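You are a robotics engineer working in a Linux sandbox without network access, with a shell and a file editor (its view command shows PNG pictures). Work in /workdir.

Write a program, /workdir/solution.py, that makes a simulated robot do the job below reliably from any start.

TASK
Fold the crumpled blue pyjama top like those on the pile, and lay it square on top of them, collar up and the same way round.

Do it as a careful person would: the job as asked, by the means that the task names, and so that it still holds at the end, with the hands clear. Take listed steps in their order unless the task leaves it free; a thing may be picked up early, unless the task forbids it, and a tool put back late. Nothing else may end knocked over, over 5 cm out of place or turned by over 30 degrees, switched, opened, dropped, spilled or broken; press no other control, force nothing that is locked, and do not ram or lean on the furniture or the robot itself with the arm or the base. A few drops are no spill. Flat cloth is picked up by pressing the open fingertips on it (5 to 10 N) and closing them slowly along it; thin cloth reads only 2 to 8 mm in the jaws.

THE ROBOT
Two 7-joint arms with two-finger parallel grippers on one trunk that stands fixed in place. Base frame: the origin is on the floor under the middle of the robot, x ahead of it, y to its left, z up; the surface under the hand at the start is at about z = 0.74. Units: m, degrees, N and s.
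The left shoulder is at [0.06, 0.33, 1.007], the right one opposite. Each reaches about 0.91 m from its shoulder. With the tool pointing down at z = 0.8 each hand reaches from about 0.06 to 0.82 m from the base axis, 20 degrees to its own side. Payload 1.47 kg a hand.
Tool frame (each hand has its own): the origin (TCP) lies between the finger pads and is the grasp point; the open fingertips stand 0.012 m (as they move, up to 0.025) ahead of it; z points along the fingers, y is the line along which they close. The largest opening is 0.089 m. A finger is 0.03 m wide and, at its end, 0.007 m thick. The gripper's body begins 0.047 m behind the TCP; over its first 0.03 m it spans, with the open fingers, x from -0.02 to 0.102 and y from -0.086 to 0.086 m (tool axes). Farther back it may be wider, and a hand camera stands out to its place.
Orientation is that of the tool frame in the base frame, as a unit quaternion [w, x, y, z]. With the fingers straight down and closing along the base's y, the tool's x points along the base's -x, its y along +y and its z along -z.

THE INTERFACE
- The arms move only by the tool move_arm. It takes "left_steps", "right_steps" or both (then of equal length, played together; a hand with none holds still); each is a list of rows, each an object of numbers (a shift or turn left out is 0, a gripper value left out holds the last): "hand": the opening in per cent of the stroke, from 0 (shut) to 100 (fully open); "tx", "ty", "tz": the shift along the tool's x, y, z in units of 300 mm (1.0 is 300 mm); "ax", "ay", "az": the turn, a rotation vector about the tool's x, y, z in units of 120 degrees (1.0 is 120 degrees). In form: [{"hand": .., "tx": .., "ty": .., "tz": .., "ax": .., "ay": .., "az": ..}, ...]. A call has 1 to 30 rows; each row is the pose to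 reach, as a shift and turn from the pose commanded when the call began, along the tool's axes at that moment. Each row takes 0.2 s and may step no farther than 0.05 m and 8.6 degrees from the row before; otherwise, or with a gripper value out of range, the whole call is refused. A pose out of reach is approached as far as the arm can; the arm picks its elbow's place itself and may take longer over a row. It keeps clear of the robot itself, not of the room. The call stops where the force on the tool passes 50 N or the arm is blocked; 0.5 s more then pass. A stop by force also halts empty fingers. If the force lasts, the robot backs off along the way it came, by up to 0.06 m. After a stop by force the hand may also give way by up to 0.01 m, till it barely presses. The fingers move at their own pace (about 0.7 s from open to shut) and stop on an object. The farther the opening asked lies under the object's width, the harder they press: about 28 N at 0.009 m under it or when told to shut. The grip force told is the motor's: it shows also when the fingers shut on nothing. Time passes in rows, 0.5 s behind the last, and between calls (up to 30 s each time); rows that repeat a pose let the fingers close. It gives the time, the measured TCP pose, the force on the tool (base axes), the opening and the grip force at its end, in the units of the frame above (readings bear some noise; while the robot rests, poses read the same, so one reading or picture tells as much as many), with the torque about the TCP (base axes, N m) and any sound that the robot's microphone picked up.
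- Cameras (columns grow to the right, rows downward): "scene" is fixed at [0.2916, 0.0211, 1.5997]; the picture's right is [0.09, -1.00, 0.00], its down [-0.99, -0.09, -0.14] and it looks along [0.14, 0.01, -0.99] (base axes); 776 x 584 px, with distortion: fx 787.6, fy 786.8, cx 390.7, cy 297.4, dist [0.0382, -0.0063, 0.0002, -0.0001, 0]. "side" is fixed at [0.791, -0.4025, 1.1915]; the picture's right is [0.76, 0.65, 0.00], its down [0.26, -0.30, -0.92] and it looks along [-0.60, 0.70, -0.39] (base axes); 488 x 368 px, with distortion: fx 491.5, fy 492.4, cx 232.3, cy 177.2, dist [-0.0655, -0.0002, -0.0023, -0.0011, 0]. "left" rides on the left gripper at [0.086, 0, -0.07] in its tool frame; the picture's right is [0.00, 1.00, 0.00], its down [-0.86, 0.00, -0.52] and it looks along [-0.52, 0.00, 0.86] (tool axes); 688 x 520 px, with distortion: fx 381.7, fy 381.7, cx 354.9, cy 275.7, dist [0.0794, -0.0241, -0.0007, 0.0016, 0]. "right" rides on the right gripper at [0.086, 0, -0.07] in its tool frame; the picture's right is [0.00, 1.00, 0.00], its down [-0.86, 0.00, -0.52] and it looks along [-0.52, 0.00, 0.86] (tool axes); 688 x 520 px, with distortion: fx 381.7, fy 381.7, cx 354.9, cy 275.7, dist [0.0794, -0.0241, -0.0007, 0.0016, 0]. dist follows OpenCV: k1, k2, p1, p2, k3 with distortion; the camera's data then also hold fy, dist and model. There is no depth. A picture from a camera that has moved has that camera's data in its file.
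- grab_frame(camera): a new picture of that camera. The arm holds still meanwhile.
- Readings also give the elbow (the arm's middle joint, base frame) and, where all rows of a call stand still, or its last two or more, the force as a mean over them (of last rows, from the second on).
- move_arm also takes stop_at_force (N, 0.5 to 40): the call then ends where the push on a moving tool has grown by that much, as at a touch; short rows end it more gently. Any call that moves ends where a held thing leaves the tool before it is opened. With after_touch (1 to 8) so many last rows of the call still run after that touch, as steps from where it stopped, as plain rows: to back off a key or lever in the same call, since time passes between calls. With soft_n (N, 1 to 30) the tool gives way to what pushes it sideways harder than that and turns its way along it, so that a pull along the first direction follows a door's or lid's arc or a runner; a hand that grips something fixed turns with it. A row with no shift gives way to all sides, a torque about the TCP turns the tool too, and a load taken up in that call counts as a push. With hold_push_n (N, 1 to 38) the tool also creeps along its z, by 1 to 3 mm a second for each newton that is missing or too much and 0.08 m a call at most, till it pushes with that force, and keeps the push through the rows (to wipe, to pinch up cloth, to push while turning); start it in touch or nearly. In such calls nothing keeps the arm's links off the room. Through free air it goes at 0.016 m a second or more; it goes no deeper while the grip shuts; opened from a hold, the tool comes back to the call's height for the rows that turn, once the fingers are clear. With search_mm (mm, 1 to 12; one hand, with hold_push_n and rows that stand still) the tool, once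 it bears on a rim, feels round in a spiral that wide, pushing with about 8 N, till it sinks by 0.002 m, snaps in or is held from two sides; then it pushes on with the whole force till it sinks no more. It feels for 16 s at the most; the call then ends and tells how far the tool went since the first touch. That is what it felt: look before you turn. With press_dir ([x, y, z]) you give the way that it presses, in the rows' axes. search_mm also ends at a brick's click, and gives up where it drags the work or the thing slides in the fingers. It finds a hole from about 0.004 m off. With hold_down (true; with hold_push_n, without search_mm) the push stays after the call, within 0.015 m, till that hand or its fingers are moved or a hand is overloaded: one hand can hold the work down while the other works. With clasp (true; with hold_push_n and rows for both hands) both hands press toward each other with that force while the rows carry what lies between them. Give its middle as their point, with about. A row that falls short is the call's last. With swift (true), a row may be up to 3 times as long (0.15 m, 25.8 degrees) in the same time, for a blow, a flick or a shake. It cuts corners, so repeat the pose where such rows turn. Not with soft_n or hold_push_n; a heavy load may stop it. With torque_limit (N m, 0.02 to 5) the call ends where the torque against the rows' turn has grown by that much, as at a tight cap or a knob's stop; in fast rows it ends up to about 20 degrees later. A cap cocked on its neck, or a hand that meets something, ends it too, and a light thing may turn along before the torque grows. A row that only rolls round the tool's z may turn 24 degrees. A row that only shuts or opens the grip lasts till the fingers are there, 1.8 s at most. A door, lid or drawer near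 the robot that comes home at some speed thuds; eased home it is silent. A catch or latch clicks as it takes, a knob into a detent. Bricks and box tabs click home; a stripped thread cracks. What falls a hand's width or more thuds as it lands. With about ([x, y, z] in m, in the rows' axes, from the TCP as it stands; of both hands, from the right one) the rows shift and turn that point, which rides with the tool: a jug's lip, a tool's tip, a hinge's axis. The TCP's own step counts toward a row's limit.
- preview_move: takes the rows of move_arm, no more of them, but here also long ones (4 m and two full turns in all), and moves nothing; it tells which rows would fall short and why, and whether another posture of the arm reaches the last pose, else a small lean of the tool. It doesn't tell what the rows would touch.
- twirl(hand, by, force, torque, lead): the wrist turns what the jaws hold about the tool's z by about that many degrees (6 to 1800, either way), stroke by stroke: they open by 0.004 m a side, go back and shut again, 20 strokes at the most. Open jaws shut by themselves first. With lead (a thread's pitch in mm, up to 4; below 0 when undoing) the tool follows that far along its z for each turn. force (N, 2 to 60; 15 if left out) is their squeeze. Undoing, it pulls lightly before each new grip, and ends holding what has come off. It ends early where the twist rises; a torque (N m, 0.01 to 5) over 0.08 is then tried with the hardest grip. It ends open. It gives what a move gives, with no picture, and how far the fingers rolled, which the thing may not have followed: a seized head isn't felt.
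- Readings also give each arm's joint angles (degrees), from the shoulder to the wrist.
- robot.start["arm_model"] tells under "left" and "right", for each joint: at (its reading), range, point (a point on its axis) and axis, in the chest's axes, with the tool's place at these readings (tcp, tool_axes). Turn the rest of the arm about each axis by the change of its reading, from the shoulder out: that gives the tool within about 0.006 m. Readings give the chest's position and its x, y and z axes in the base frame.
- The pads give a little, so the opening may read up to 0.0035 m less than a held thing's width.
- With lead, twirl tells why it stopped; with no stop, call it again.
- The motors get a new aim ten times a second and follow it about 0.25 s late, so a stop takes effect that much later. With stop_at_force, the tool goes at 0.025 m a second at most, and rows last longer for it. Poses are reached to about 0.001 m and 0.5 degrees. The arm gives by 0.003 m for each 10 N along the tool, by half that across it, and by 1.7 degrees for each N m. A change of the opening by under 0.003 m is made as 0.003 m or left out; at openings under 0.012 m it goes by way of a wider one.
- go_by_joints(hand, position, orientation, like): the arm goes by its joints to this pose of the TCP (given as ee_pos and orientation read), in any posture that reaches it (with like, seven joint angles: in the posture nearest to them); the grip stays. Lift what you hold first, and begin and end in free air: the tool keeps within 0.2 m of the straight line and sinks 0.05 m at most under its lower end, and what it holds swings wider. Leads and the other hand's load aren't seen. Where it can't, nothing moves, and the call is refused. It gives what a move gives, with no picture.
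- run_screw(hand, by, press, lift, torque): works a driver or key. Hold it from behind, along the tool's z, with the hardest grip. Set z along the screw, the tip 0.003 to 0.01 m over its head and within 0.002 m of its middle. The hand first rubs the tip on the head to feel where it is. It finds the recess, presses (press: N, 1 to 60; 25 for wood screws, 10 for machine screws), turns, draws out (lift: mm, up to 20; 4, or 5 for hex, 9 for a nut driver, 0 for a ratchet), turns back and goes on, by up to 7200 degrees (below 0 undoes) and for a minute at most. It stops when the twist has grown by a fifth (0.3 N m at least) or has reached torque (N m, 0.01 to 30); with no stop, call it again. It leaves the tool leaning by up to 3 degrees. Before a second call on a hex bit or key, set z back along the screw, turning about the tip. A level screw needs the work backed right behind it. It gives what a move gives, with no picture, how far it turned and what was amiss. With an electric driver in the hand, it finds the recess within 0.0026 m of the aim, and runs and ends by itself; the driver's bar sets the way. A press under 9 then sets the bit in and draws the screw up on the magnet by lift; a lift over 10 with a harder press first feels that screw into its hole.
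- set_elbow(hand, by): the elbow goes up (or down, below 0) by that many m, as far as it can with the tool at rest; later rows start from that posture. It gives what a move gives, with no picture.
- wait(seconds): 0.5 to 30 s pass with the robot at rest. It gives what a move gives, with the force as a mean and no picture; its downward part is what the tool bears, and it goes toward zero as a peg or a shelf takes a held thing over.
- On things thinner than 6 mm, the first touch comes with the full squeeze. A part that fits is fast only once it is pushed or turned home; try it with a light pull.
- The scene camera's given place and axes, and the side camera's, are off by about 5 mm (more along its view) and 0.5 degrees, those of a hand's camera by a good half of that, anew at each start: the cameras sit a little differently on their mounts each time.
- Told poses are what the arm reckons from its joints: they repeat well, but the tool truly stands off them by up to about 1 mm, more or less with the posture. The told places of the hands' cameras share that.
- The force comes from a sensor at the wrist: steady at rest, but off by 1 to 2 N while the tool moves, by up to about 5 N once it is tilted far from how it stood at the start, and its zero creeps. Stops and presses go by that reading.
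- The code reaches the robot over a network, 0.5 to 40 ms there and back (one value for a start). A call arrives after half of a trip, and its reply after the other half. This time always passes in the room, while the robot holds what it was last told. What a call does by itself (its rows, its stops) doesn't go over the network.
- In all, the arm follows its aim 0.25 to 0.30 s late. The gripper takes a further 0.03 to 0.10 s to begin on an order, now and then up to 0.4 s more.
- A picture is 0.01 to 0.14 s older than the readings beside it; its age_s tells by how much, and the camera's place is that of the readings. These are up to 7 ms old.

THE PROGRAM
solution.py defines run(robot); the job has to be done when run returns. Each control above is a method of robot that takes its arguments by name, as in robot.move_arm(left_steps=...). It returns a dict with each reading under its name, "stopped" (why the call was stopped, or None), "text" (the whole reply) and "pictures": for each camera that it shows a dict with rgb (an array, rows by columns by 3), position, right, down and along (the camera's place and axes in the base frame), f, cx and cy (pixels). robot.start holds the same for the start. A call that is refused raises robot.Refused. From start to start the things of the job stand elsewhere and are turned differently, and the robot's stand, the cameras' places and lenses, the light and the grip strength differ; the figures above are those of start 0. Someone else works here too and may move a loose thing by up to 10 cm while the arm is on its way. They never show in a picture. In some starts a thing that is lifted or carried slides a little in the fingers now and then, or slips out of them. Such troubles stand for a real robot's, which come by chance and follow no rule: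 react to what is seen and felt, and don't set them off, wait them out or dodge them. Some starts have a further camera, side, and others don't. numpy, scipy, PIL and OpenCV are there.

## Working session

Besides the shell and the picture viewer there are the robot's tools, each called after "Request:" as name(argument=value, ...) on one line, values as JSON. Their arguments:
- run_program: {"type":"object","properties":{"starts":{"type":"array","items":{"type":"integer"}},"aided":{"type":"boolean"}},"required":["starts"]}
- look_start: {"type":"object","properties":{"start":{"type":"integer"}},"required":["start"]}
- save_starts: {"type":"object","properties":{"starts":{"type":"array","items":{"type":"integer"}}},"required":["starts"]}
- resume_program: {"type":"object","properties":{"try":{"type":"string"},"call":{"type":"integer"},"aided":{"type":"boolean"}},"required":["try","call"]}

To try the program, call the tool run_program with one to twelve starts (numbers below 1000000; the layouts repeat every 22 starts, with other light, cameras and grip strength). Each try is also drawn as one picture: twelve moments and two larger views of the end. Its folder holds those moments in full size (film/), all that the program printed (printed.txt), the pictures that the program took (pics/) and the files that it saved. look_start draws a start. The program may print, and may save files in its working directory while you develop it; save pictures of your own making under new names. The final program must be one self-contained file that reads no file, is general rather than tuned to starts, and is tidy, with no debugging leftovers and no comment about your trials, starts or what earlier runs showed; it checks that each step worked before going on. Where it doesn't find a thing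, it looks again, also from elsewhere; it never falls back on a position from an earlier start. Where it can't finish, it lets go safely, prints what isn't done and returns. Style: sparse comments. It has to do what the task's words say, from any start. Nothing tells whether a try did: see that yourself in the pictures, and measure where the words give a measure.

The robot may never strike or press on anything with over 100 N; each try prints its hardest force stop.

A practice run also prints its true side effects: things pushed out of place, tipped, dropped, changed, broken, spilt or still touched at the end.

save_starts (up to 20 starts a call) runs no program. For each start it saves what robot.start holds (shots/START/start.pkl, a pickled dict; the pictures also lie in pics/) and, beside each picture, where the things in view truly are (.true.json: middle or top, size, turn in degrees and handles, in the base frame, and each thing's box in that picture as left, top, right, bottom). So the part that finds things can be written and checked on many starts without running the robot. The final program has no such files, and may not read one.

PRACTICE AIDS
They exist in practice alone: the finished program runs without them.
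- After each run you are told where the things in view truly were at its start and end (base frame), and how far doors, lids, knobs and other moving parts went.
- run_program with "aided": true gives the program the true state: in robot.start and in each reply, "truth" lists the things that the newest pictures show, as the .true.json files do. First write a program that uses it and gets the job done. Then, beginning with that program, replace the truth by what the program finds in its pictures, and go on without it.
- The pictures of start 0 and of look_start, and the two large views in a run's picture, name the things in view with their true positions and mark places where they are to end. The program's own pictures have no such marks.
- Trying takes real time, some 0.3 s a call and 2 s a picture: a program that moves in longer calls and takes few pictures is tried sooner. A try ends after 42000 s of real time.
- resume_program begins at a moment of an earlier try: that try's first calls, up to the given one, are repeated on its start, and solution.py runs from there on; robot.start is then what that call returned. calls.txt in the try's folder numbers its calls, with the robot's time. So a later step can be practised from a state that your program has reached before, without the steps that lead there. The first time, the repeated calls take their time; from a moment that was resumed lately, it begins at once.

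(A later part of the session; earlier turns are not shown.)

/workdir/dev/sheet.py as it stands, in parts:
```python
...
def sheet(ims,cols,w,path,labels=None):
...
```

```bash
cd /workdir; grep "^ACT\|SET DOWN\|^BOX\|fault\|DONE\|SLID\|READY\|leant\|^PICS\|hold \|^FIT" runs/020_start75/log.txt | cut -c1-210 | head -150; ls runs/020_start75/pics | grep -v json | grep "side\|scene" | head -80
```

```text
BOX centre [0.597, -0.661] axis 1.9 w 0.171 l 0.205 fill 0.97 spill 0.004
FIT n106 motif False err 3.65 worst 0.237 centre [0.508, -0.36] turn 340.7 crease 0 offset 1.000
FIT n106 motif False err 2.31 worst 0.210 centre [0.583, -0.41] turn 194.7 crease 3 offset 0.009
ACT cost 0.1 strip R(0.718,-0.371 46 0,0) -> R(0.511,0.216 46 7,-5)  on 110 keys 4 r158
PICS before release 43
FIT n122 motif True err 2.89 worst 0.150 centre [0.476, 0.04] turn 77.1 crease 0 offset 1.000
FIT n122 motif True err 1.48 worst 0.087 centre [0.444, 0.016] turn 86.5 crease 106 offset 0.002
ACT cost 36.0 ends L(0.506,0.211 27 0,0) R(0.641,-0.138 37 0,0) -> L(0.718,0.146 16 -5,-1) R(0.798,-0.307 26 7,-1)  on 10 keys 4 r546
PICS hang 60
PICS before release 63
FIT n144 motif True err 1.52 worst 0.125 centre [0.704, -0.089] turn 280.7 crease 0 offset 1.000
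FIT n144 motif True err 0.12 worst 0.034 centre [0.705, -0.088] turn 281.3 crease 87 offset 0.092
   hold (('hem', 1), ('cuff', 1)) front 0.83 103.9 flaws [0.0, 2.0]
   hold (('hem', -1), ('cuff', -1)) front 0.83 93.6 flaws [0.0, 2.0]
   hold (('hem', 1), ('hem', -1)) front 0.83 62.1 flaws [0.0, 0.0]
   hold (('cuff', 1), ('cuff', -1)) front 0.83 113.6 flaws [2.0, 2.0]
ACT cost 62.1 hem1+hem-1 L(0.496,0.009 -79 0,0) R(0.548,-0.258 -64 0,0) -> L(0.728,0.100 -70 -0,-3) R(0.816,-0.139 -55 16,5)  on 20 keys 4 r1181
PICS hang 77
PICS before release 80
FIT n150 motif False err 0.89 worst 0.037 centre [0.636, -0.091] turn 115.3 crease 0 offset 1.000
READY foldable True rough 24.1 corners [0.027, 0.029, 0.033, 0.005] neck 0.006 hem 0.031
   hold (('hem', 1), ('cuff', 1)) front 0.0 71.8 flaws [0.4, 0.5]
   hold (('hem', -1), ('cuff', -1)) front 0.0 None flaws [0.7, 0.0]
   hold (('hem', 1), ('hem', -1)) front 0.0 86.8 flaws [0.4, 0.7]
   hold (('cuff', 1), ('cuff', -1)) front 0.0 76.0 flaws [0.5, 0.0]
ACT cost 71.8 hem1+cuff1 L(0.722,0.107 3 0,0) R(0.448,0.034 47 0,0) -> L(0.784,0.094 89 14,-0) R(0.833,-0.169 133 19,4)  on 7 keys 4 r1630
PICS hang 94
PICS before release 97
FIT n147 motif True err 0.94 worst 0.060 centre [0.658, -0.054] turn 179.6 crease 0 offset 1.000
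   hold (('hem', 1), ('cuff', 1)) front 1.0 72.8 flaws [1.0, 0.0]
   hold (('hem', -1), ('cuff', -1)) front 1.0 76.0 flaws [0.7, 0.4]
   hold (('hem', 1), ('hem', -1)) front 1.0 106.3 flaws [1.0, 0.7]
   hold (('cuff', 1), ('cuff', -1)) front 1.0 102.9 flaws [0.0, 0.4]
ACT cost 72.8 hem1+cuff1 L(0.540,0.075 -97 0,-0) R(0.436,-0.163 -67 0,0) -> L(0.693,0.037 -40 -4,-5) R(0.830,-0.171 -10 18,4)  on 17 keys 4 r1984
PICS hang 112
PICS before release 115
FIT n146 motif False err 1.09 worst 0.073 centre [0.625, -0.094] turn 192.1 crease 0 offset 1.000
READY foldable True rough 108.5 corners [0.022, 0.006, 0.075, 0.027] neck 0.004 hem 0.046
   hold (('hem', 1), ('cuff', 1)) front 0.0 68.5 flaws [0.2, 0.0]
   hold (('hem', -1), ('cuff', -1)) front 0.0 74.6 flaws [1.0, 0.4]
   hold (('hem', 1), ('hem', -1)) front 0.0 96.2 flaws [0.2, 1.0]
   hold (('cuff', 1), ('cuff', -1)) front 0.0 101.2 flaws [0.0, 0.4]
ACT cost 68.5 hem1+cuff1 L(0.450,0.041 -85 0,0) R(0.437,-0.240 -54 0,0) -> L(0.785,0.080 -68 14,-0) R(0.853,-0.182 -37 23,4)  on 7 keys 4 r2327
PICS hang 130
PICS before release 133
FIT n147 motif True err 1.16 worst 0.064 centre [0.683, -0.081] turn 180.5 crease 0 offset 1.000
   hold (('hem', 1), ('cuff', 1)) front 1.0 80.7 flaws [1.0, 0.0]
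   hold (('hem', -1), ('cuff', -1)) front 1.0 81.3 flaws [0.8, 0.6]
   hold (('hem', 1), ('hem', -1)) front 1.0 104.0 flaws [1.0, 0.8]
   hold (('cuff', 1), ('cuff', -1)) front 1.0 108.7 flaws [0.0, 0.6]
ACT cost 80.7 hem1+cuff1 L(0.535,0.038 -97 0,-0) R(0.470,-0.185 -66 0,0) -> L(0.723,0.034 -54 4,-2) R(0.821,-0.163 -23 16,5)  on 17 keys 4 r2713
PICS hang 150
PICS before release 153
FIT n146 motif False err 1.07 worst 0.066 centre [0.629, -0.103] turn 179.3 crease 0 offset 1.000
READY foldable True rough 102.5 corners [0.068, 0.0, 0.053, 0.007] neck 0.009 hem 0.037
   hold (('hem', 1), ('cuff', 1)) front 0.0 90.5 flaws [1.0, 0.3]
   hold (('hem', -1), ('cuff', -1)) front 0.0 73.9 flaws [1.0, 0.4]
   hold (('hem', 1), ('hem', -1)) front 0.0 101.8 flaws [1.0, 1.0]
   hold (('cuff', 1), ('cuff', -1)) front 0.0 94.2 flaws [0.3, 0.4]
ACT cost 73.9 hem-1+cuff-1 L(0.707,0.079 -84 0,-0) R(0.838,-0.215 51 16,19) -> L(0.642,0.083 -73 -18,-6) R(0.819,-0.172 62 13,21)  on 17 keys 4 r3277
PICS hang 167
PICS before release 170
FIT n147 motif False err 1.08 worst 0.067 centre [0.6, -0.09] turn 188.9 crease 0 offset 1.000
READY foldable True rough 116.6 corners [0.066, 0.0, 0.068, -0.006] neck 0.007 hem 0.036
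   hold (('hem', 1), ('cuff', 1)) front 0.0 87.5 flaws [1.0, 0.5]
   hold (('hem', -1), ('cuff', -1)) front 0.0 79.0 flaws [1.0, 0.4]
   hold (('hem', 1), ('hem', -1)) front 0.0 100.4 flaws [1.0, 1.0]
   hold (('cuff', 1), ('cuff', -1)) front 0.0 105.9 flaws [0.5, 0.4]
ACT cost 79.0 hem-1+cuff-1 L(0.641,0.099 -74 0,-0) R(0.842,-0.165 45 18,18) -> L(0.636,0.079 -73 -19,-6) R(0.836,-0.171 47 17,17)  on 17 keys 4 r3681
PICS hang 185
PICS before release 188
FIT n149 motif False err 1.04 worst 0.067 centre [0.61, -0.097] turn 189.8 crease 0 offset 1.000
READY foldable True rough 96.5 corners [0.057, 0.0, 0.068, -0.006] neck 0.003 hem 0.031
   hold (('hem', 1), ('cuff', 1)) front 0.0 79.7 flaws [1.0, 0.1]
   hold (('hem', -1), ('cuff', -1)) front 0.0 84.4 flaws [1.0, 0.4]
   hold (('hem', 1), ('hem', -1)) front 0.0 100.9 flaws [1.0, 1.0]
   hold (('cuff', 1), ('cuff', -1)) front 0.0 104.7 flaws [0.1, 0.4]
ACT cost 79.7 hem1+cuff1 L(0.444,-0.001 -87 0,0) R(0.427,-0.246 -57 0,0) -> L(0.789,0.095 -70 14,-0) R(0.843,-0.134 -40 24,4)  on 7 keys 4 r4068
PICS hang 205
PICS before release 208
FIT n146 motif True err 0.97 worst 0.060 centre [0.677, -0.035] turn 172.0 crease 0 offset 1.000
   hold (('hem', 1), ('cuff', 1)) front 1.0 57.0 flaws [0.2, 0.0]
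   hold (('hem', -1), ('cuff', -1)) front 1.0 89.1 flaws [1.0, 0.8]
   hold (('hem', 1), ('hem', -1)) front 1.0 102.1 flaws [0.2, 1.0]
   hold (('cuff', 1), ('cuff', -1)) front 1.0 99.7 flaws [0.0, 0.8]
ACT cost 57.0 hem1+cuff1 L(0.565,0.153 -105 0,-0) R(0.448,-0.111 -74 0,0) -> L(0.704,0.082 -56 -3,-2) R(0.824,-0.168 -25 17,4)  on 17 keys 4 r4417
PICS hang 224
PICS before release 227
FIT n148 motif False err 0.77 worst 0.042 centre [0.634, -0.092] turn 187.2 crease 0 offset 1.000
READY foldable True rough 17.8 corners [0.036, 0.01, 0.044, 0.026] neck 0.006 hem 0.014
   hold (('hem', 1), ('cuff', 1)) front 0.0 77.2 flaws [0.9, 0.0]
   hold (('hem', -1), ('cuff', -1)) front 0.0 82.2 flaws [1.0, 0.4]
   hold (('hem', 1), ('hem', -1)) front 0.0 101.5 flaws [0.9, 1.0]
   hold (('cuff', 1), ('cuff', -1)) front 0.0 95.3 flaws [0.0, 0.4]
PICS flat 233
ACT cost 0.9 fold L(0.468,0.032 -84 0,0) R(0.435,-0.211 -69 0,0) -> L(0.579,0.045 -84 -27,-5) R(0.658,-0.182 -69 -17,0)  on 6 keys 6 r4842
PICS before release 241
FIT n103 motif False err 0.02 worst 0.003 centre [0.635, -0.092] turn 187.2 crease 0 offset 1.000
ACT cost 3.5  L(0.703,0.102 -82 0,-0) R(0.841,-0.188 38 20,15) -> L(0.607,0.089 -82 23,4) R(0.669,-0.198 38 19,15)  on -172 keys 6 r5067
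PICS before release 255
FIT n82 motif False err 0.11 worst 0.015 centre [0.633, -0.089] turn 187.4 crease 0 offset 1.000
BOX centre [0.624, -0.099] axis -77.9 w 0.129 l 0.426 fill 0.97 spill 0.012
PICS strip 261
SET DOWN <run_path>.Trouble: the sides are not folded to the width of the pile
FIT n125 motif False err 2.79 worst 0.176 centre [0.529, -0.117] turn 191.4 crease 0 offset 1.000
FIT n125 motif False err 1.17 worst 0.099 centre [0.744, -0.08] turn 348.8 crease 9 offset -0.013
ACT cost 35.9 ends L(0.623,0.105 -26 0,-0) R(0.625,-0.290 -12 0,0) -> L(0.718,0.146 -16 -5,-1) R(0.798,-0.307 -2 7,-1)  on 10 keys 4 r5341
PICS hang 277
PICS before release 280
FIT n130 motif False err 2.66 worst 0.226 centre [0.769, -0.087] turn 14.3 crease 0 offset 1.000
FIT n130 motif False err 0.72 worst 0.069 centre [0.781, -0.08] turn 370.9 crease 3 offset -0.004
ACT cost 0.1 strip R(0.536,-0.037 81 0,0) -> R(0.511,0.216 81 7,-5)  on 110 keys 4 r5998
PICS before release 296
FIT n121 motif False err 3.08 worst 0.187 centre [0.5, -0.001] turn 26.0 crease 0 offset 1.000
FIT n121 motif False err 1.58 worst 0.115 centre [0.708, 0.082] turn 223.4 crease 173 offset 0.017
ACT cost 35.9 ends L(0.531,0.216 4 0,0) R(0.665,-0.148 12 0,0) -> L(0.718,0.146 -6 -5,-1) R(0.798,-0.307 2 7,-1)  on 10 keys 4 r6494
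PICS hang 311
PICS before release 314
FIT n134 motif True err 2.44 worst 0.213 centre [0.741, -0.056] turn 130.3 crease 0 offset 1.000
FIT n134 motif True err 0.73 worst 0.055 centre [0.761, -0.077] turn 294.6 crease 79 offset 0.024
ACT cost 0.1 strip R(0.521,-0.033 71 0,0) -> R(0.511,0.216 71 7,-5)  on 110 keys 4 r7037
PICS before release 330
FIT n126 motif True err 2.67 worst 0.157 centre [0.516, -0.009] turn 38.8 crease 0 offset 1.000
FIT n126 motif True err 1.05 worst 0.066 centre [0.511, -0.002] turn 192.0 crease -0 offset 0.000
ACT cost 35.9 ends L(0.524,0.215 1 0,0) R(0.643,-0.168 20 0,0) -> L(0.718,0.146 -6 -5,-1) R(0.798,-0.307 13 7,-1)  on 10 keys 4 r7380
PICS hang 348
PICS before release 351
FIT n129 motif True err 2.81 worst 0.217 centre [0.775, -0.111] turn 77.8 crease 0 offset 1.000
FIT n129 motif True err 0.83 worst 0.066 centre [0.814, -0.055] turn 227.6 crease 138 offset 0.000
ACT cost 0.1 strip R(0.585,-0.024 79 0,0) -> R(0.511,0.216 79 7,-5)  on 110 keys 4 r7817
SET DOWN <run_path>.GiveUp: time
000_scene.png
000_side.png
052_scene.png
053_side.png
073_scene.png
074_side.png
076_scene.png
077_side.png
094_scene.png
095_side.png
097_scene.png
098_side.png
114_scene.png
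115_side.png
117_scene.png
118_side.png
134_scene.png
135_side.png
137_scene.png
138_side.png
153_scene.png
154_side.png
156_scene.png
157_side.png
175_scene.png
176_side.png
178_scene.png
179_side.png
193_scene.png
194_side.png
196_scene.png
197_side.png
212_scene.png
213_side.png
215_scene.png
216_side.png
233_scene.png
234_side.png
236_scene.png
237_side.png
253_scene.png
254_side.png
256_scene.png
257_side.png
262_scene.png
263_side.png
270_scene.png
271_side.png
284_scene.png
285_side.png
290_scene.png
291_side.png
306_scene.png
307_side.png
309_scene.png
310_side.png
326_scene.png
327_side.png
341_scene.png
342_side.png
344_scene.png
345_side.png
361_scene.png
362_side.png
379_scene.png
380_side.png
382_scene.png
383_side.png
```

```bash
cd /workdir; cat dev/sheet.py dev/show.py dev/acts.py; ls dev
```

```text
import cv2,numpy as np
def sheet(ims,cols,w,path,labels=None):
    out=[]
    h=max(int(im.shape[0]*w/im.shape[1]) for im in ims)
    for i,im in enumerate(ims):
        r=cv2.resize(im,(w,int(im.shape[0]*w/im.shape[1])),interpolation=cv2.INTER_AREA)
        if r.ndim==2: r=cv2.cvtColor(r,cv2.COLOR_GRAY2BGR)
        t=np.zeros((h,w,3),np.uint8);t[:r.shape[0]]=r
        if labels: cv2.putText(t,str(labels[i]),(4,16),0,0.55,(0,255,255),2)
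        out.append(t)
    while len(out)%cols: out.append(np.zeros_like(out[0]))
    cv2.imwrite(path,np.vstack([np.hstack(out[i:i+cols]) for i in range(0,len(out),cols)]))
import sys,glob
sys.path.insert(0,'/workdir/dev')
from tools import *
# show.py run cams cols width [from to]
run,cams,cols,w=sys.argv[1],sys.argv[2].split(','),int(sys.argv[3]),int(sys.argv[4])
fs=[f for r in run.split(',') for f in sorted(glob.glob(f'/workdir/runs/{r}/pics/*.png')) if f[:-4].split('_')[-1] in cams]
if len(sys.argv)>5:
    fs=[f for f in fs if int(sys.argv[5])<=int(os.path.basename(f)[:3])<=int(sys.argv[6])]
sheet([cv2.imread(f) for f in fs],cols,w,'/workdir/view/a.png',[f.split('/')[-3][4:]+' '+f.split('/')[-1][:-4] for f in fs])
print(len(fs))
"""acts.py OUT half run:n,n,... run:n ... : enlarged act maps (n = index of the ACT, 0-based, may be negative)"""
import sys,glob,re,cv2,numpy as np
sys.path.insert(0,'/workdir/dev')
from sheet import sheet
ims,labs=[],[]; h=int(sys.argv[2])
for a in sys.argv[3:]:
    r,ns=a.split(':'); fs=sorted(glob.glob(f'/workdir/runs/{r}/m*_act.png'),key=lambda f:int(re.findall(r'/m(\d+)_',f)[0]))
    for n in map(int,ns.split(',')):
        im=cv2.imread(fs[n]); m=(im[...,0].astype(int)-im[...,2]>15)&(im[...,0].astype(int)-im[...,1]>8); m=cv2.erode(np.uint8(m),np.ones((7,7)))>0
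        c=np.median(np.argwhere(m),0).astype(int) if m.any() else np.array(im.shape[:2])//2
        im=cv2.copyMakeBorder(im,h,h,h,h,0)[c[0]:c[0]+2*h,c[1]:c[1]+2*h]
        ims.append(cv2.resize(im,(400,400),interpolation=cv2.INTER_CUBIC)); labs.append(r.split('t')[-1]+f' act{n}')
sheet(ims,min(4,len(ims)),370,sys.argv[1],labs)
ab.py
acts.py
base.py
brief.py
crop.py
data.py
debug.py
e1.py
e2.py
ed.py
elb2.py
elbows.py
ends.py
ids.py
ids0.py
kin.py
lg.sh
looks.py
maps.py
mock.py
ms.py
placed.py
plansim.py
prim.py
r1.py
r2.py
r3.py
rs.py
runmock.py
sheet.py
show.py
stages.py
t_cmp.py
t_cmp2.py
t_col.py
t_col2.py
t_crease.py
t_feas.py
t_fit.py
t_fit2.py
t_half.py
t_lay.py
t_motif.py
t_place.py
t_q.py
t_relay.py
t_relay2.py
t_seg.py
t_seg2.py
t_stack.py
t_survey.py
t_tab.py
t_tab2.py
tools.py
tr.py
v1.py
x1.py
x2.py
x3.py
```

```bash
cd /workdir; python - <<'E'
import sys,cv2
sys.path.insert(0,'dev')
from sheet import sheet
ns=[94,97,114,117,134,137,153,156,175,178,233,236]
ims=[];labs=[]
for n in ns:
    im=cv2.imread(f'runs/020_start75/pics/{n+1:03d}_side.png'); ims.append(im); labs.append(str(n))
sheet(ims,4,440,'view/a.png',labs)
ims=[];labs=[]
for n in ns:
    im=cv2.imread(f'runs/020_start75/pics/{n:03d}_scene.png'); ims.append(im); labs.append(str(n))
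sheet(ims,4,440,'view/b.png',labs)
E
```

```text
(no output)
```

View /workdir/view/a.png

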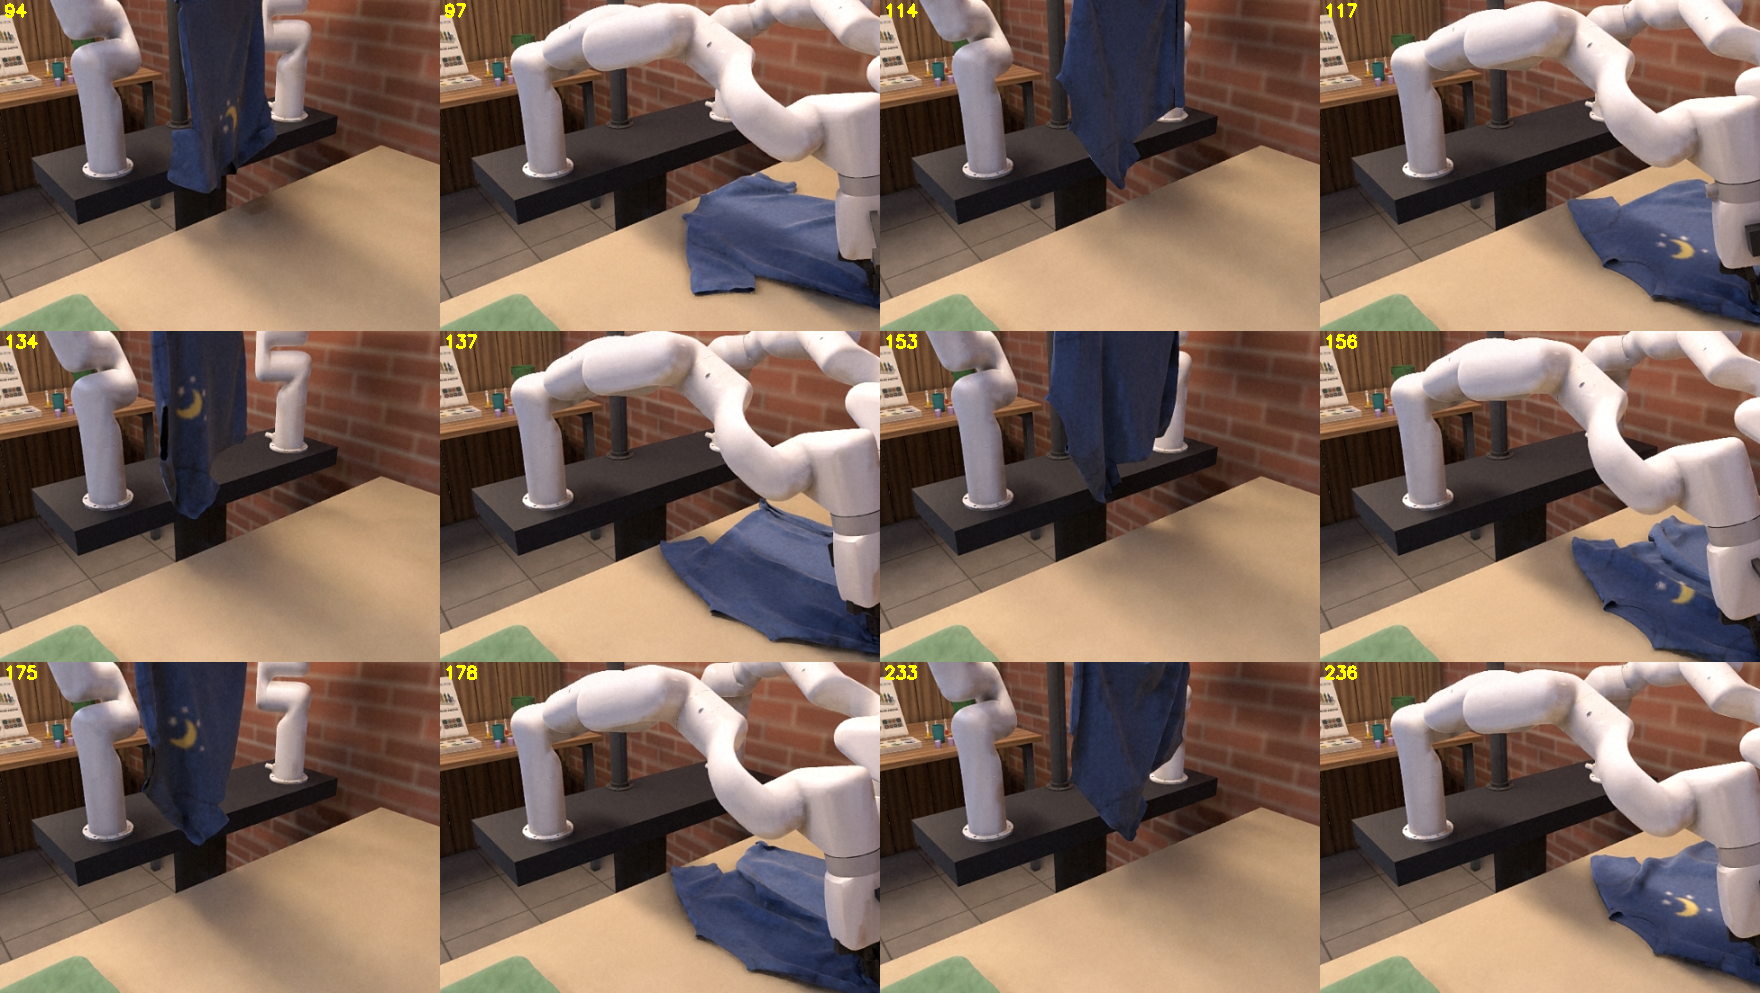

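View /workdir/view/b.png

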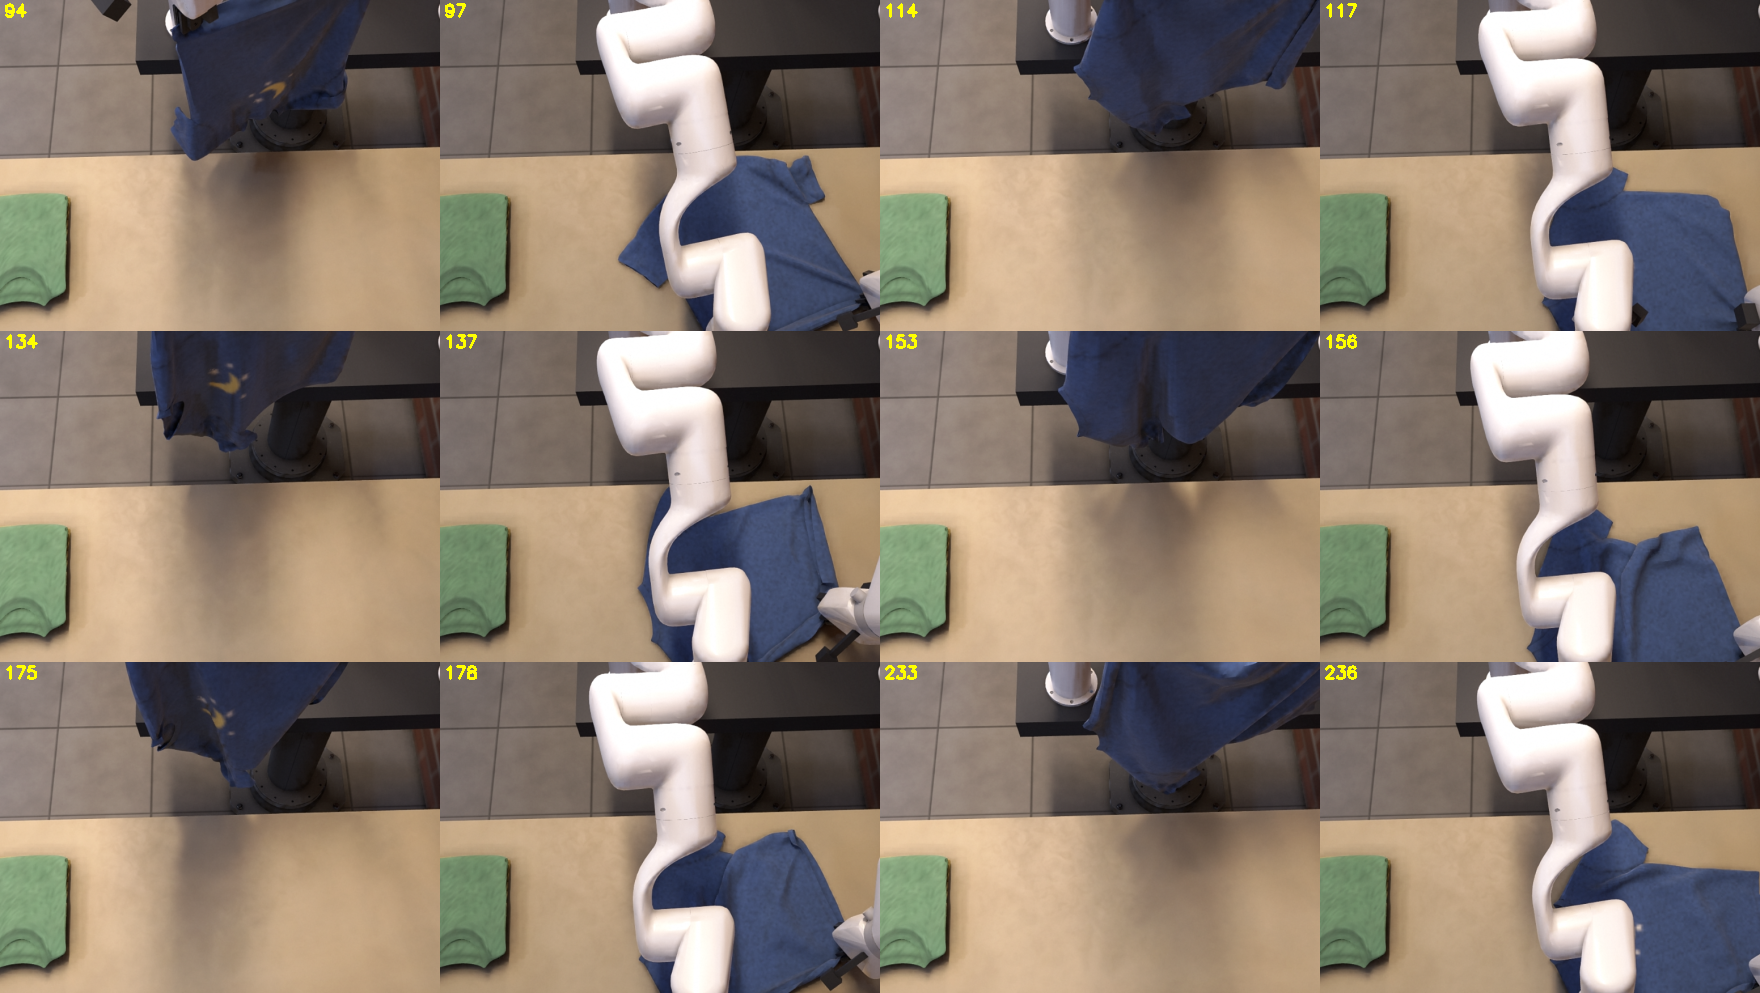

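```bash
cd /workdir; python dev/acts.py view/a.png 150 020_start75:2,3,4,5,6,7,8,9,10,11,12,13
```

```text
(no output)
```

View /workdir/view/a.png

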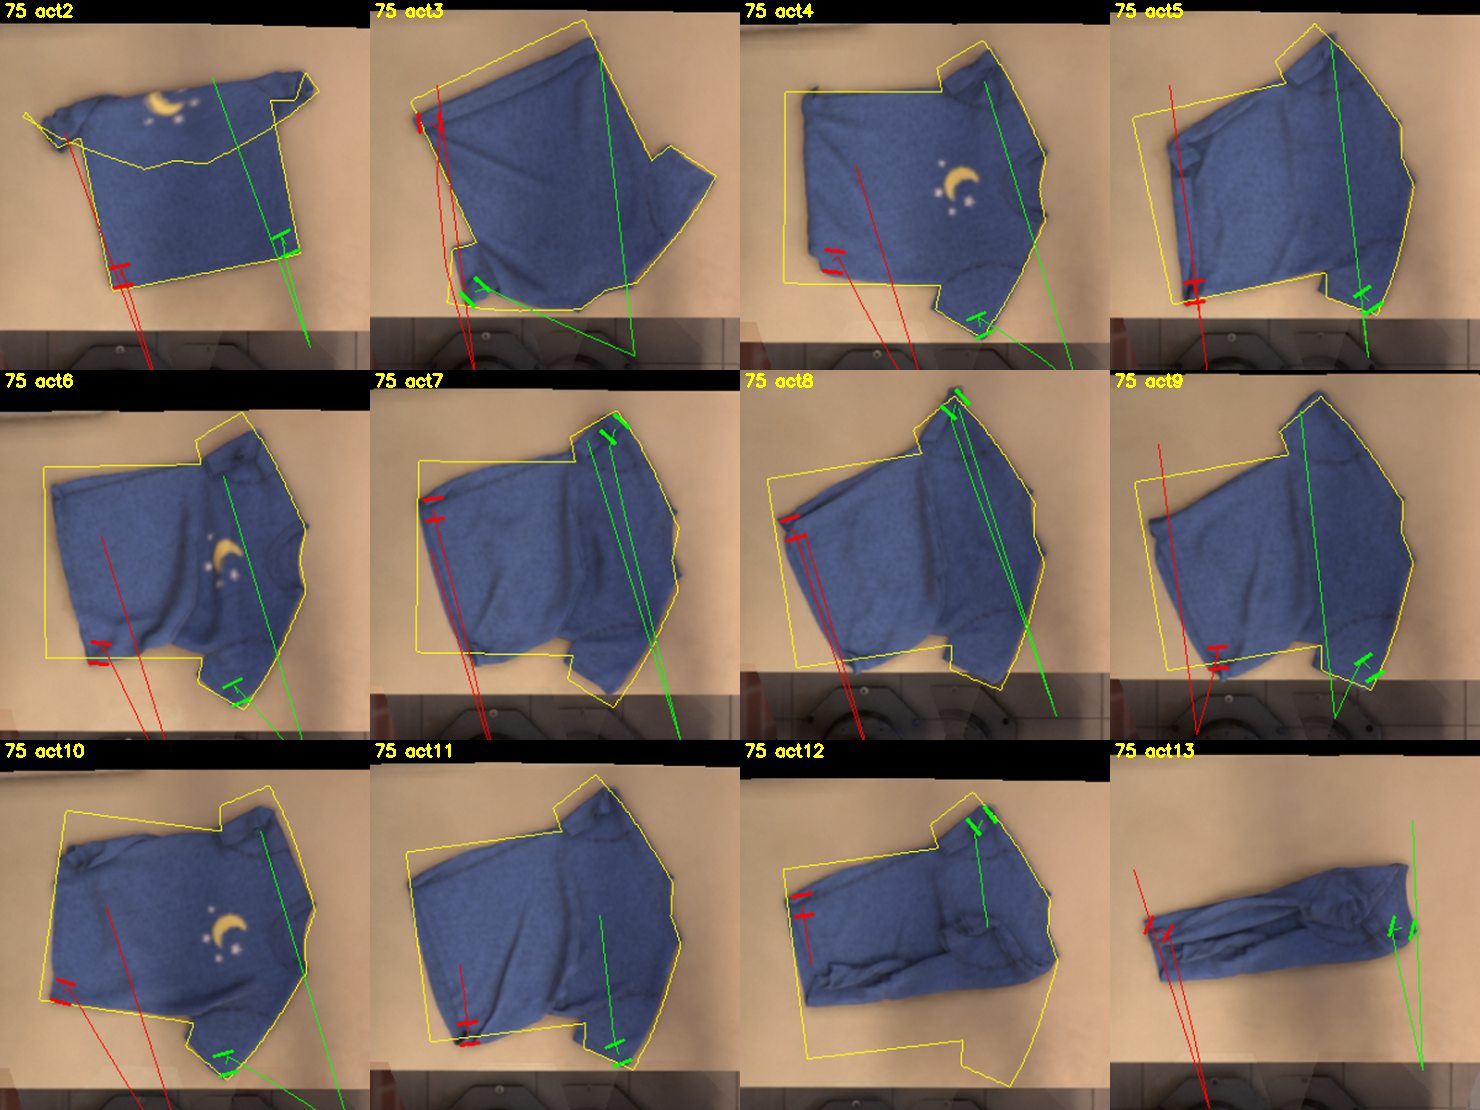

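```bash
cd /workdir; ls runs/020_start78/m*_act.png | wc -l; python dev/acts.py view/a.png 150 020_start78:0,1,2,3,4,5,6,7,8,9,10,11,12,13,14,15;  python dev/acts.py view/b.png 150 020_start73:0,1,2,3,4,5,6,7,8,9 020_start75:14,15,16,17,18; grep "^ACT\|SET DOWN\|^BOX\|fault\|DONE\|SLID\|READY\|leant\|^FIT" runs/020_start78/log.txt | cut -c1-170
```

```text
21
BOX centre [0.696, -0.118] axis 2.2 w 0.176 l 0.212 fill 0.96 spill 0.003
FIT n107 motif False err 3.25 worst 0.232 centre [0.551, 0.219] turn 249.7 crease 0 offset 1.000
FIT n107 motif False err 2.27 worst 0.196 centre [0.602, 0.201] turn 176.2 crease 2 offset 0.015
ACT cost 0.6 strip L(0.691,0.400 13 0,0) -> L(0.553,0.024 13 10,28)  on -110 keys 4 r144
FIT n126 motif True err 1.67 worst 0.157 centre [0.51, 0.25] turn 250.2 crease 0 offset 1.000
FIT n126 motif True err 0.68 worst 0.060 centre [0.505, 0.249] turn 252.3 crease -104 offset 0.010
ACT cost 82.1 ends L(0.693,0.400 -42 0,-0) R(0.535,0.033 -22 0,0) -> L(0.847,0.470 -18 21,3) R(0.847,0.010 2 45,4)  on -0 keys 4 r460
FIT n132 motif True err 2.60 worst 0.223 centre [0.831, 0.206] turn 62.5 crease 0 offset 1.000
FIT n132 motif True err 0.76 worst 0.048 centre [0.874, 0.236] turn 12.1 crease -13 offset 0.008
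ACT cost 0.6 strip L(0.715,0.083 -38 0,0) -> L(0.553,0.024 -38 10,28)  on -110 keys 4 r867
FIT n130 motif False err 2.38 worst 0.153 centre [0.565, 0.256] turn 245.4 crease 0 offset 1.000
FIT n130 motif False err 1.18 worst 0.061 centre [0.747, 0.163] turn 336.5 crease -0 offset -0.000
ACT cost 82.2 ends L(0.761,0.417 -40 0,-0) R(0.557,0.033 -27 0,0) -> L(0.847,0.470 -12 21,3) R(0.847,0.010 1 45,4)  on -0 keys 4 r1328
FIT n133 motif False err 2.44 worst 0.228 centre [0.869, 0.259] turn 113.5 crease 0 offset 1.000
FIT n133 motif False err 0.27 worst 0.018 centre [0.899, 0.23] turn 223.7 crease 137 offset -0.003
ACT cost 0.7 strip L(0.671,0.300 39 0,0) -> L(0.553,0.024 39 10,28)  on -110 keys 4 r1795
FIT n119 motif False err 2.86 worst 0.154 centre [0.518, 0.28] turn 31.5 crease 0 offset 1.000
FIT n119 motif False err 1.64 worst 0.163 centre [0.767, 0.175] turn 195.5 crease 127 offset -0.003
ACT cost 81.9 ends L(0.674,0.392 -5 0,-0) R(0.575,0.046 -0 0,0) -> L(0.847,0.470 11 21,3) R(0.847,0.010 16 45,4)  on -0 keys 4 r2043
FIT n120 motif False err 3.24 worst 0.254 centre [0.91, 0.247] turn 265.9 crease 0 offset 1.000
FIT n120 motif False err 1.72 worst 0.137 centre [0.936, 0.237] turn 238.3 crease 136 offset 0.019
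ACT cost 0.6 strip L(0.713,0.195 -46 0,0) -> L(0.553,0.024 -46 10,28)  on -110 keys 4 r2431
FIT n130 motif False err 2.77 worst 0.154 centre [0.578, 0.256] turn 154.5 crease 0 offset 1.000
FIT n130 motif False err 1.13 worst 0.073 centre [0.749, 0.195] turn 322.5 crease 11 offset -0.005
ACT cost 82.5 ends L(0.799,0.381 -42 7,-7) R(0.561,0.028 -20 0,0) -> L(0.847,0.470 -8 22,1) R(0.847,0.010 14 45,4)  on -0 keys 4 r2741
FIT n142 motif False err 1.85 worst 0.200 centre [0.802, 0.238] turn 45.6 crease 0 offset 1.000
FIT n142 motif False err 0.51 worst 0.037 centre [0.808, 0.238] turn 44.8 crease -43 offset 0.054
ACT cost 167.7 cuff1+cuff-1 L(0.809,0.430 11 10,2) R(0.568,0.167 -39 0,0) -> L(0.848,0.443 51 20,8) R(0.831,0.035 1 44,2)  on -10 keys 4 r3180
FIT n144 motif False err 1.51 worst 0.121 centre [0.758, 0.264] turn 271.1 crease 0 offset 1.000
FIT n144 motif False err 0.33 worst 0.031 centre [0.759, 0.263] turn 269.6 crease 88 offset 0.102
ACT cost 152.4 hem1+hem-1 L(0.566,0.374 90 0,0) R(0.568,0.128 90 0,0) -> L(0.903,0.256 58 36,-16) R(0.785,0.059 58 35,-1)  on -30 keys 4 r3546
FIT n147 motif False err 0.51 worst 0.049 centre [0.708, 0.251] turn 58.3 crease 0 offset 1.000
READY foldable False rough 17.1 corners [0.004, 0.056, 0.009, 0.0] neck 0.013 hem 0.004
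ACT cost 135.3 hem-1+cuff-1 L(0.529,0.132 -25 0,0) R(0.791,0.038 20 23,9) -> L(0.919,0.295 -118 42,-9) R(0.819,0.046 -72 54,-9)  on -17 keys 4 r3868
FIT n149 motif True err 0.35 worst 0.034 centre [0.724, 0.225] turn -7.4 crease 0 offset 1.000
ACT cost 125.8 hem-1+cuff-1 L(0.529,0.370 59 0,0) R(0.591,0.076 90 0,0) -> L(0.862,0.357 28 22,-2) R(0.766,0.084 58 30,4)  on -7 keys 4 r4159
FIT n146 motif False err 0.54 worst 0.035 centre [0.691, 0.232] turn 1.7 crease 0 offset 1.000
READY foldable True rough 6.1 corners [0.039, 0.03, 0.01, 0.0] neck 0.007 hem 0.001
ACT cost 0.8 fold L(0.529,0.370 77 0,0) R(0.566,0.041 92 0,0) -> L(0.638,0.370 77 -25,-1) R(0.663,0.046 92 0,3)  on 2 keys 6 r4527
FIT n104 motif False err 0.08 worst 0.005 centre [0.694, 0.229] turn 3.0 crease 0 offset 1.000
ACT cost 0.5  L(0.591,0.347 -71 0,0) -> L(0.687,0.357 -71 -14,-1)  on 4 keys 6 r4736
FIT n104 motif False err 0.10 worst 0.020 centre [0.696, 0.232] turn 2.6 crease 0 offset 1.000
ACT cost 4.3  L(0.880,0.364 32 25,16) -> L(0.725,0.362 32 24,16)  on -178 keys 6 r4903
FIT n86 motif False err 0.07 worst 0.008 centre [0.689, 0.235] turn 5.0 crease 0 offset 1.000
BOX centre [0.712, 0.242] axis 81.4 w 0.163 l 0.429 fill 0.97 spill 0.021
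SET DOWN <run_path>.Trouble: the sides are not folded to the width of the pile
FIT n129 motif False err 2.45 worst 0.157 centre [0.611, 0.234] turn 274.4 crease 0 offset 1.000
FIT n129 motif False err 0.66 worst 0.053 centre [0.792, 0.233] turn 178.1 crease -178 offset 0.002
ACT cost 83.7 ends L(0.661,0.434 28 0,0) R(0.765,0.038 34 17,11) -> L(0.847,0.470 14 21,3) R(0.847,0.010 19 42,10)  on -0 keys 4 r5147
FIT n139 motif False err 2.34 worst 0.238 centre [0.803, 0.243] turn 335.2 crease 0 offset 1.000
FIT n139 motif False err 0.58 worst 0.056 centre [0.825, 0.267] turn 189.1 crease -177 offset 0.003
ACT cost 0.7 strip L(0.651,0.440 32 0,0) -> L(0.553,0.024 32 10,28)  on -110 keys 4 r5567
FIT n126 motif True err 2.59 worst 0.133 centre [0.519, 0.247] turn 341.0 crease 0 offset 1.000
FIT n126 motif True err 1.28 worst 0.079 centre [0.536, 0.259] turn 126.8 crease 13 offset 0.016
ACT cost 82.0 ends L(0.715,0.411 -38 0,-0) R(0.554,0.014 -10 0,0) -> L(0.847,0.470 -16 21,3) R(0.847,0.010 12 45,4)  on -0 keys 4 r6076
FIT n151 motif True err 1.18 worst 0.109 centre [0.743, 0.243] turn 267.7 crease 0 offset 1.000
FIT n151 motif True err 0.32 worst 0.027 centre [0.745, 0.244] turn 267.6 crease 94 offset 0.118
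ACT cost 162.1 hem1+hem-1 L(0.557,0.393 88 0,0) R(0.547,0.107 88 0,0) -> L(0.905,0.282 59 36,-16) R(0.768,0.050 59 25,4)  on -30 keys 4 r6618
FIT n152 motif False err 0.33 worst 0.019 centre [0.687, 0.249] turn 58.7 crease 0 offset 1.000
READY foldable False rough 5.1 corners [0.003, -0.001, 0.006, 0.0] neck 0.011 hem 0.006
ACT cost 137.9 hem-1+cuff-1 L(0.529,0.112 -25 5,-2) R(0.772,0.034 6 25,2) -> L(0.917,0.269 -120 42,-13) R(0.820,0.044 -90 50,-6)  on -17 keys 4 r7291
FIT n150 motif True err 0.66 worst 0.038 centre [0.736, 0.221] turn 354.5 crease 0 offset 1.000
ACT cost 121.3 hem-1+cuff-1 L(0.534,0.351 61 0,0) R(0.609,0.061 91 0,0) -> L(0.864,0.349 26 23,-0) R(0.765,0.077 57 29,3)  on -7 keys 4 r7708
SET DOWN <run_path>.GiveUp: time
```

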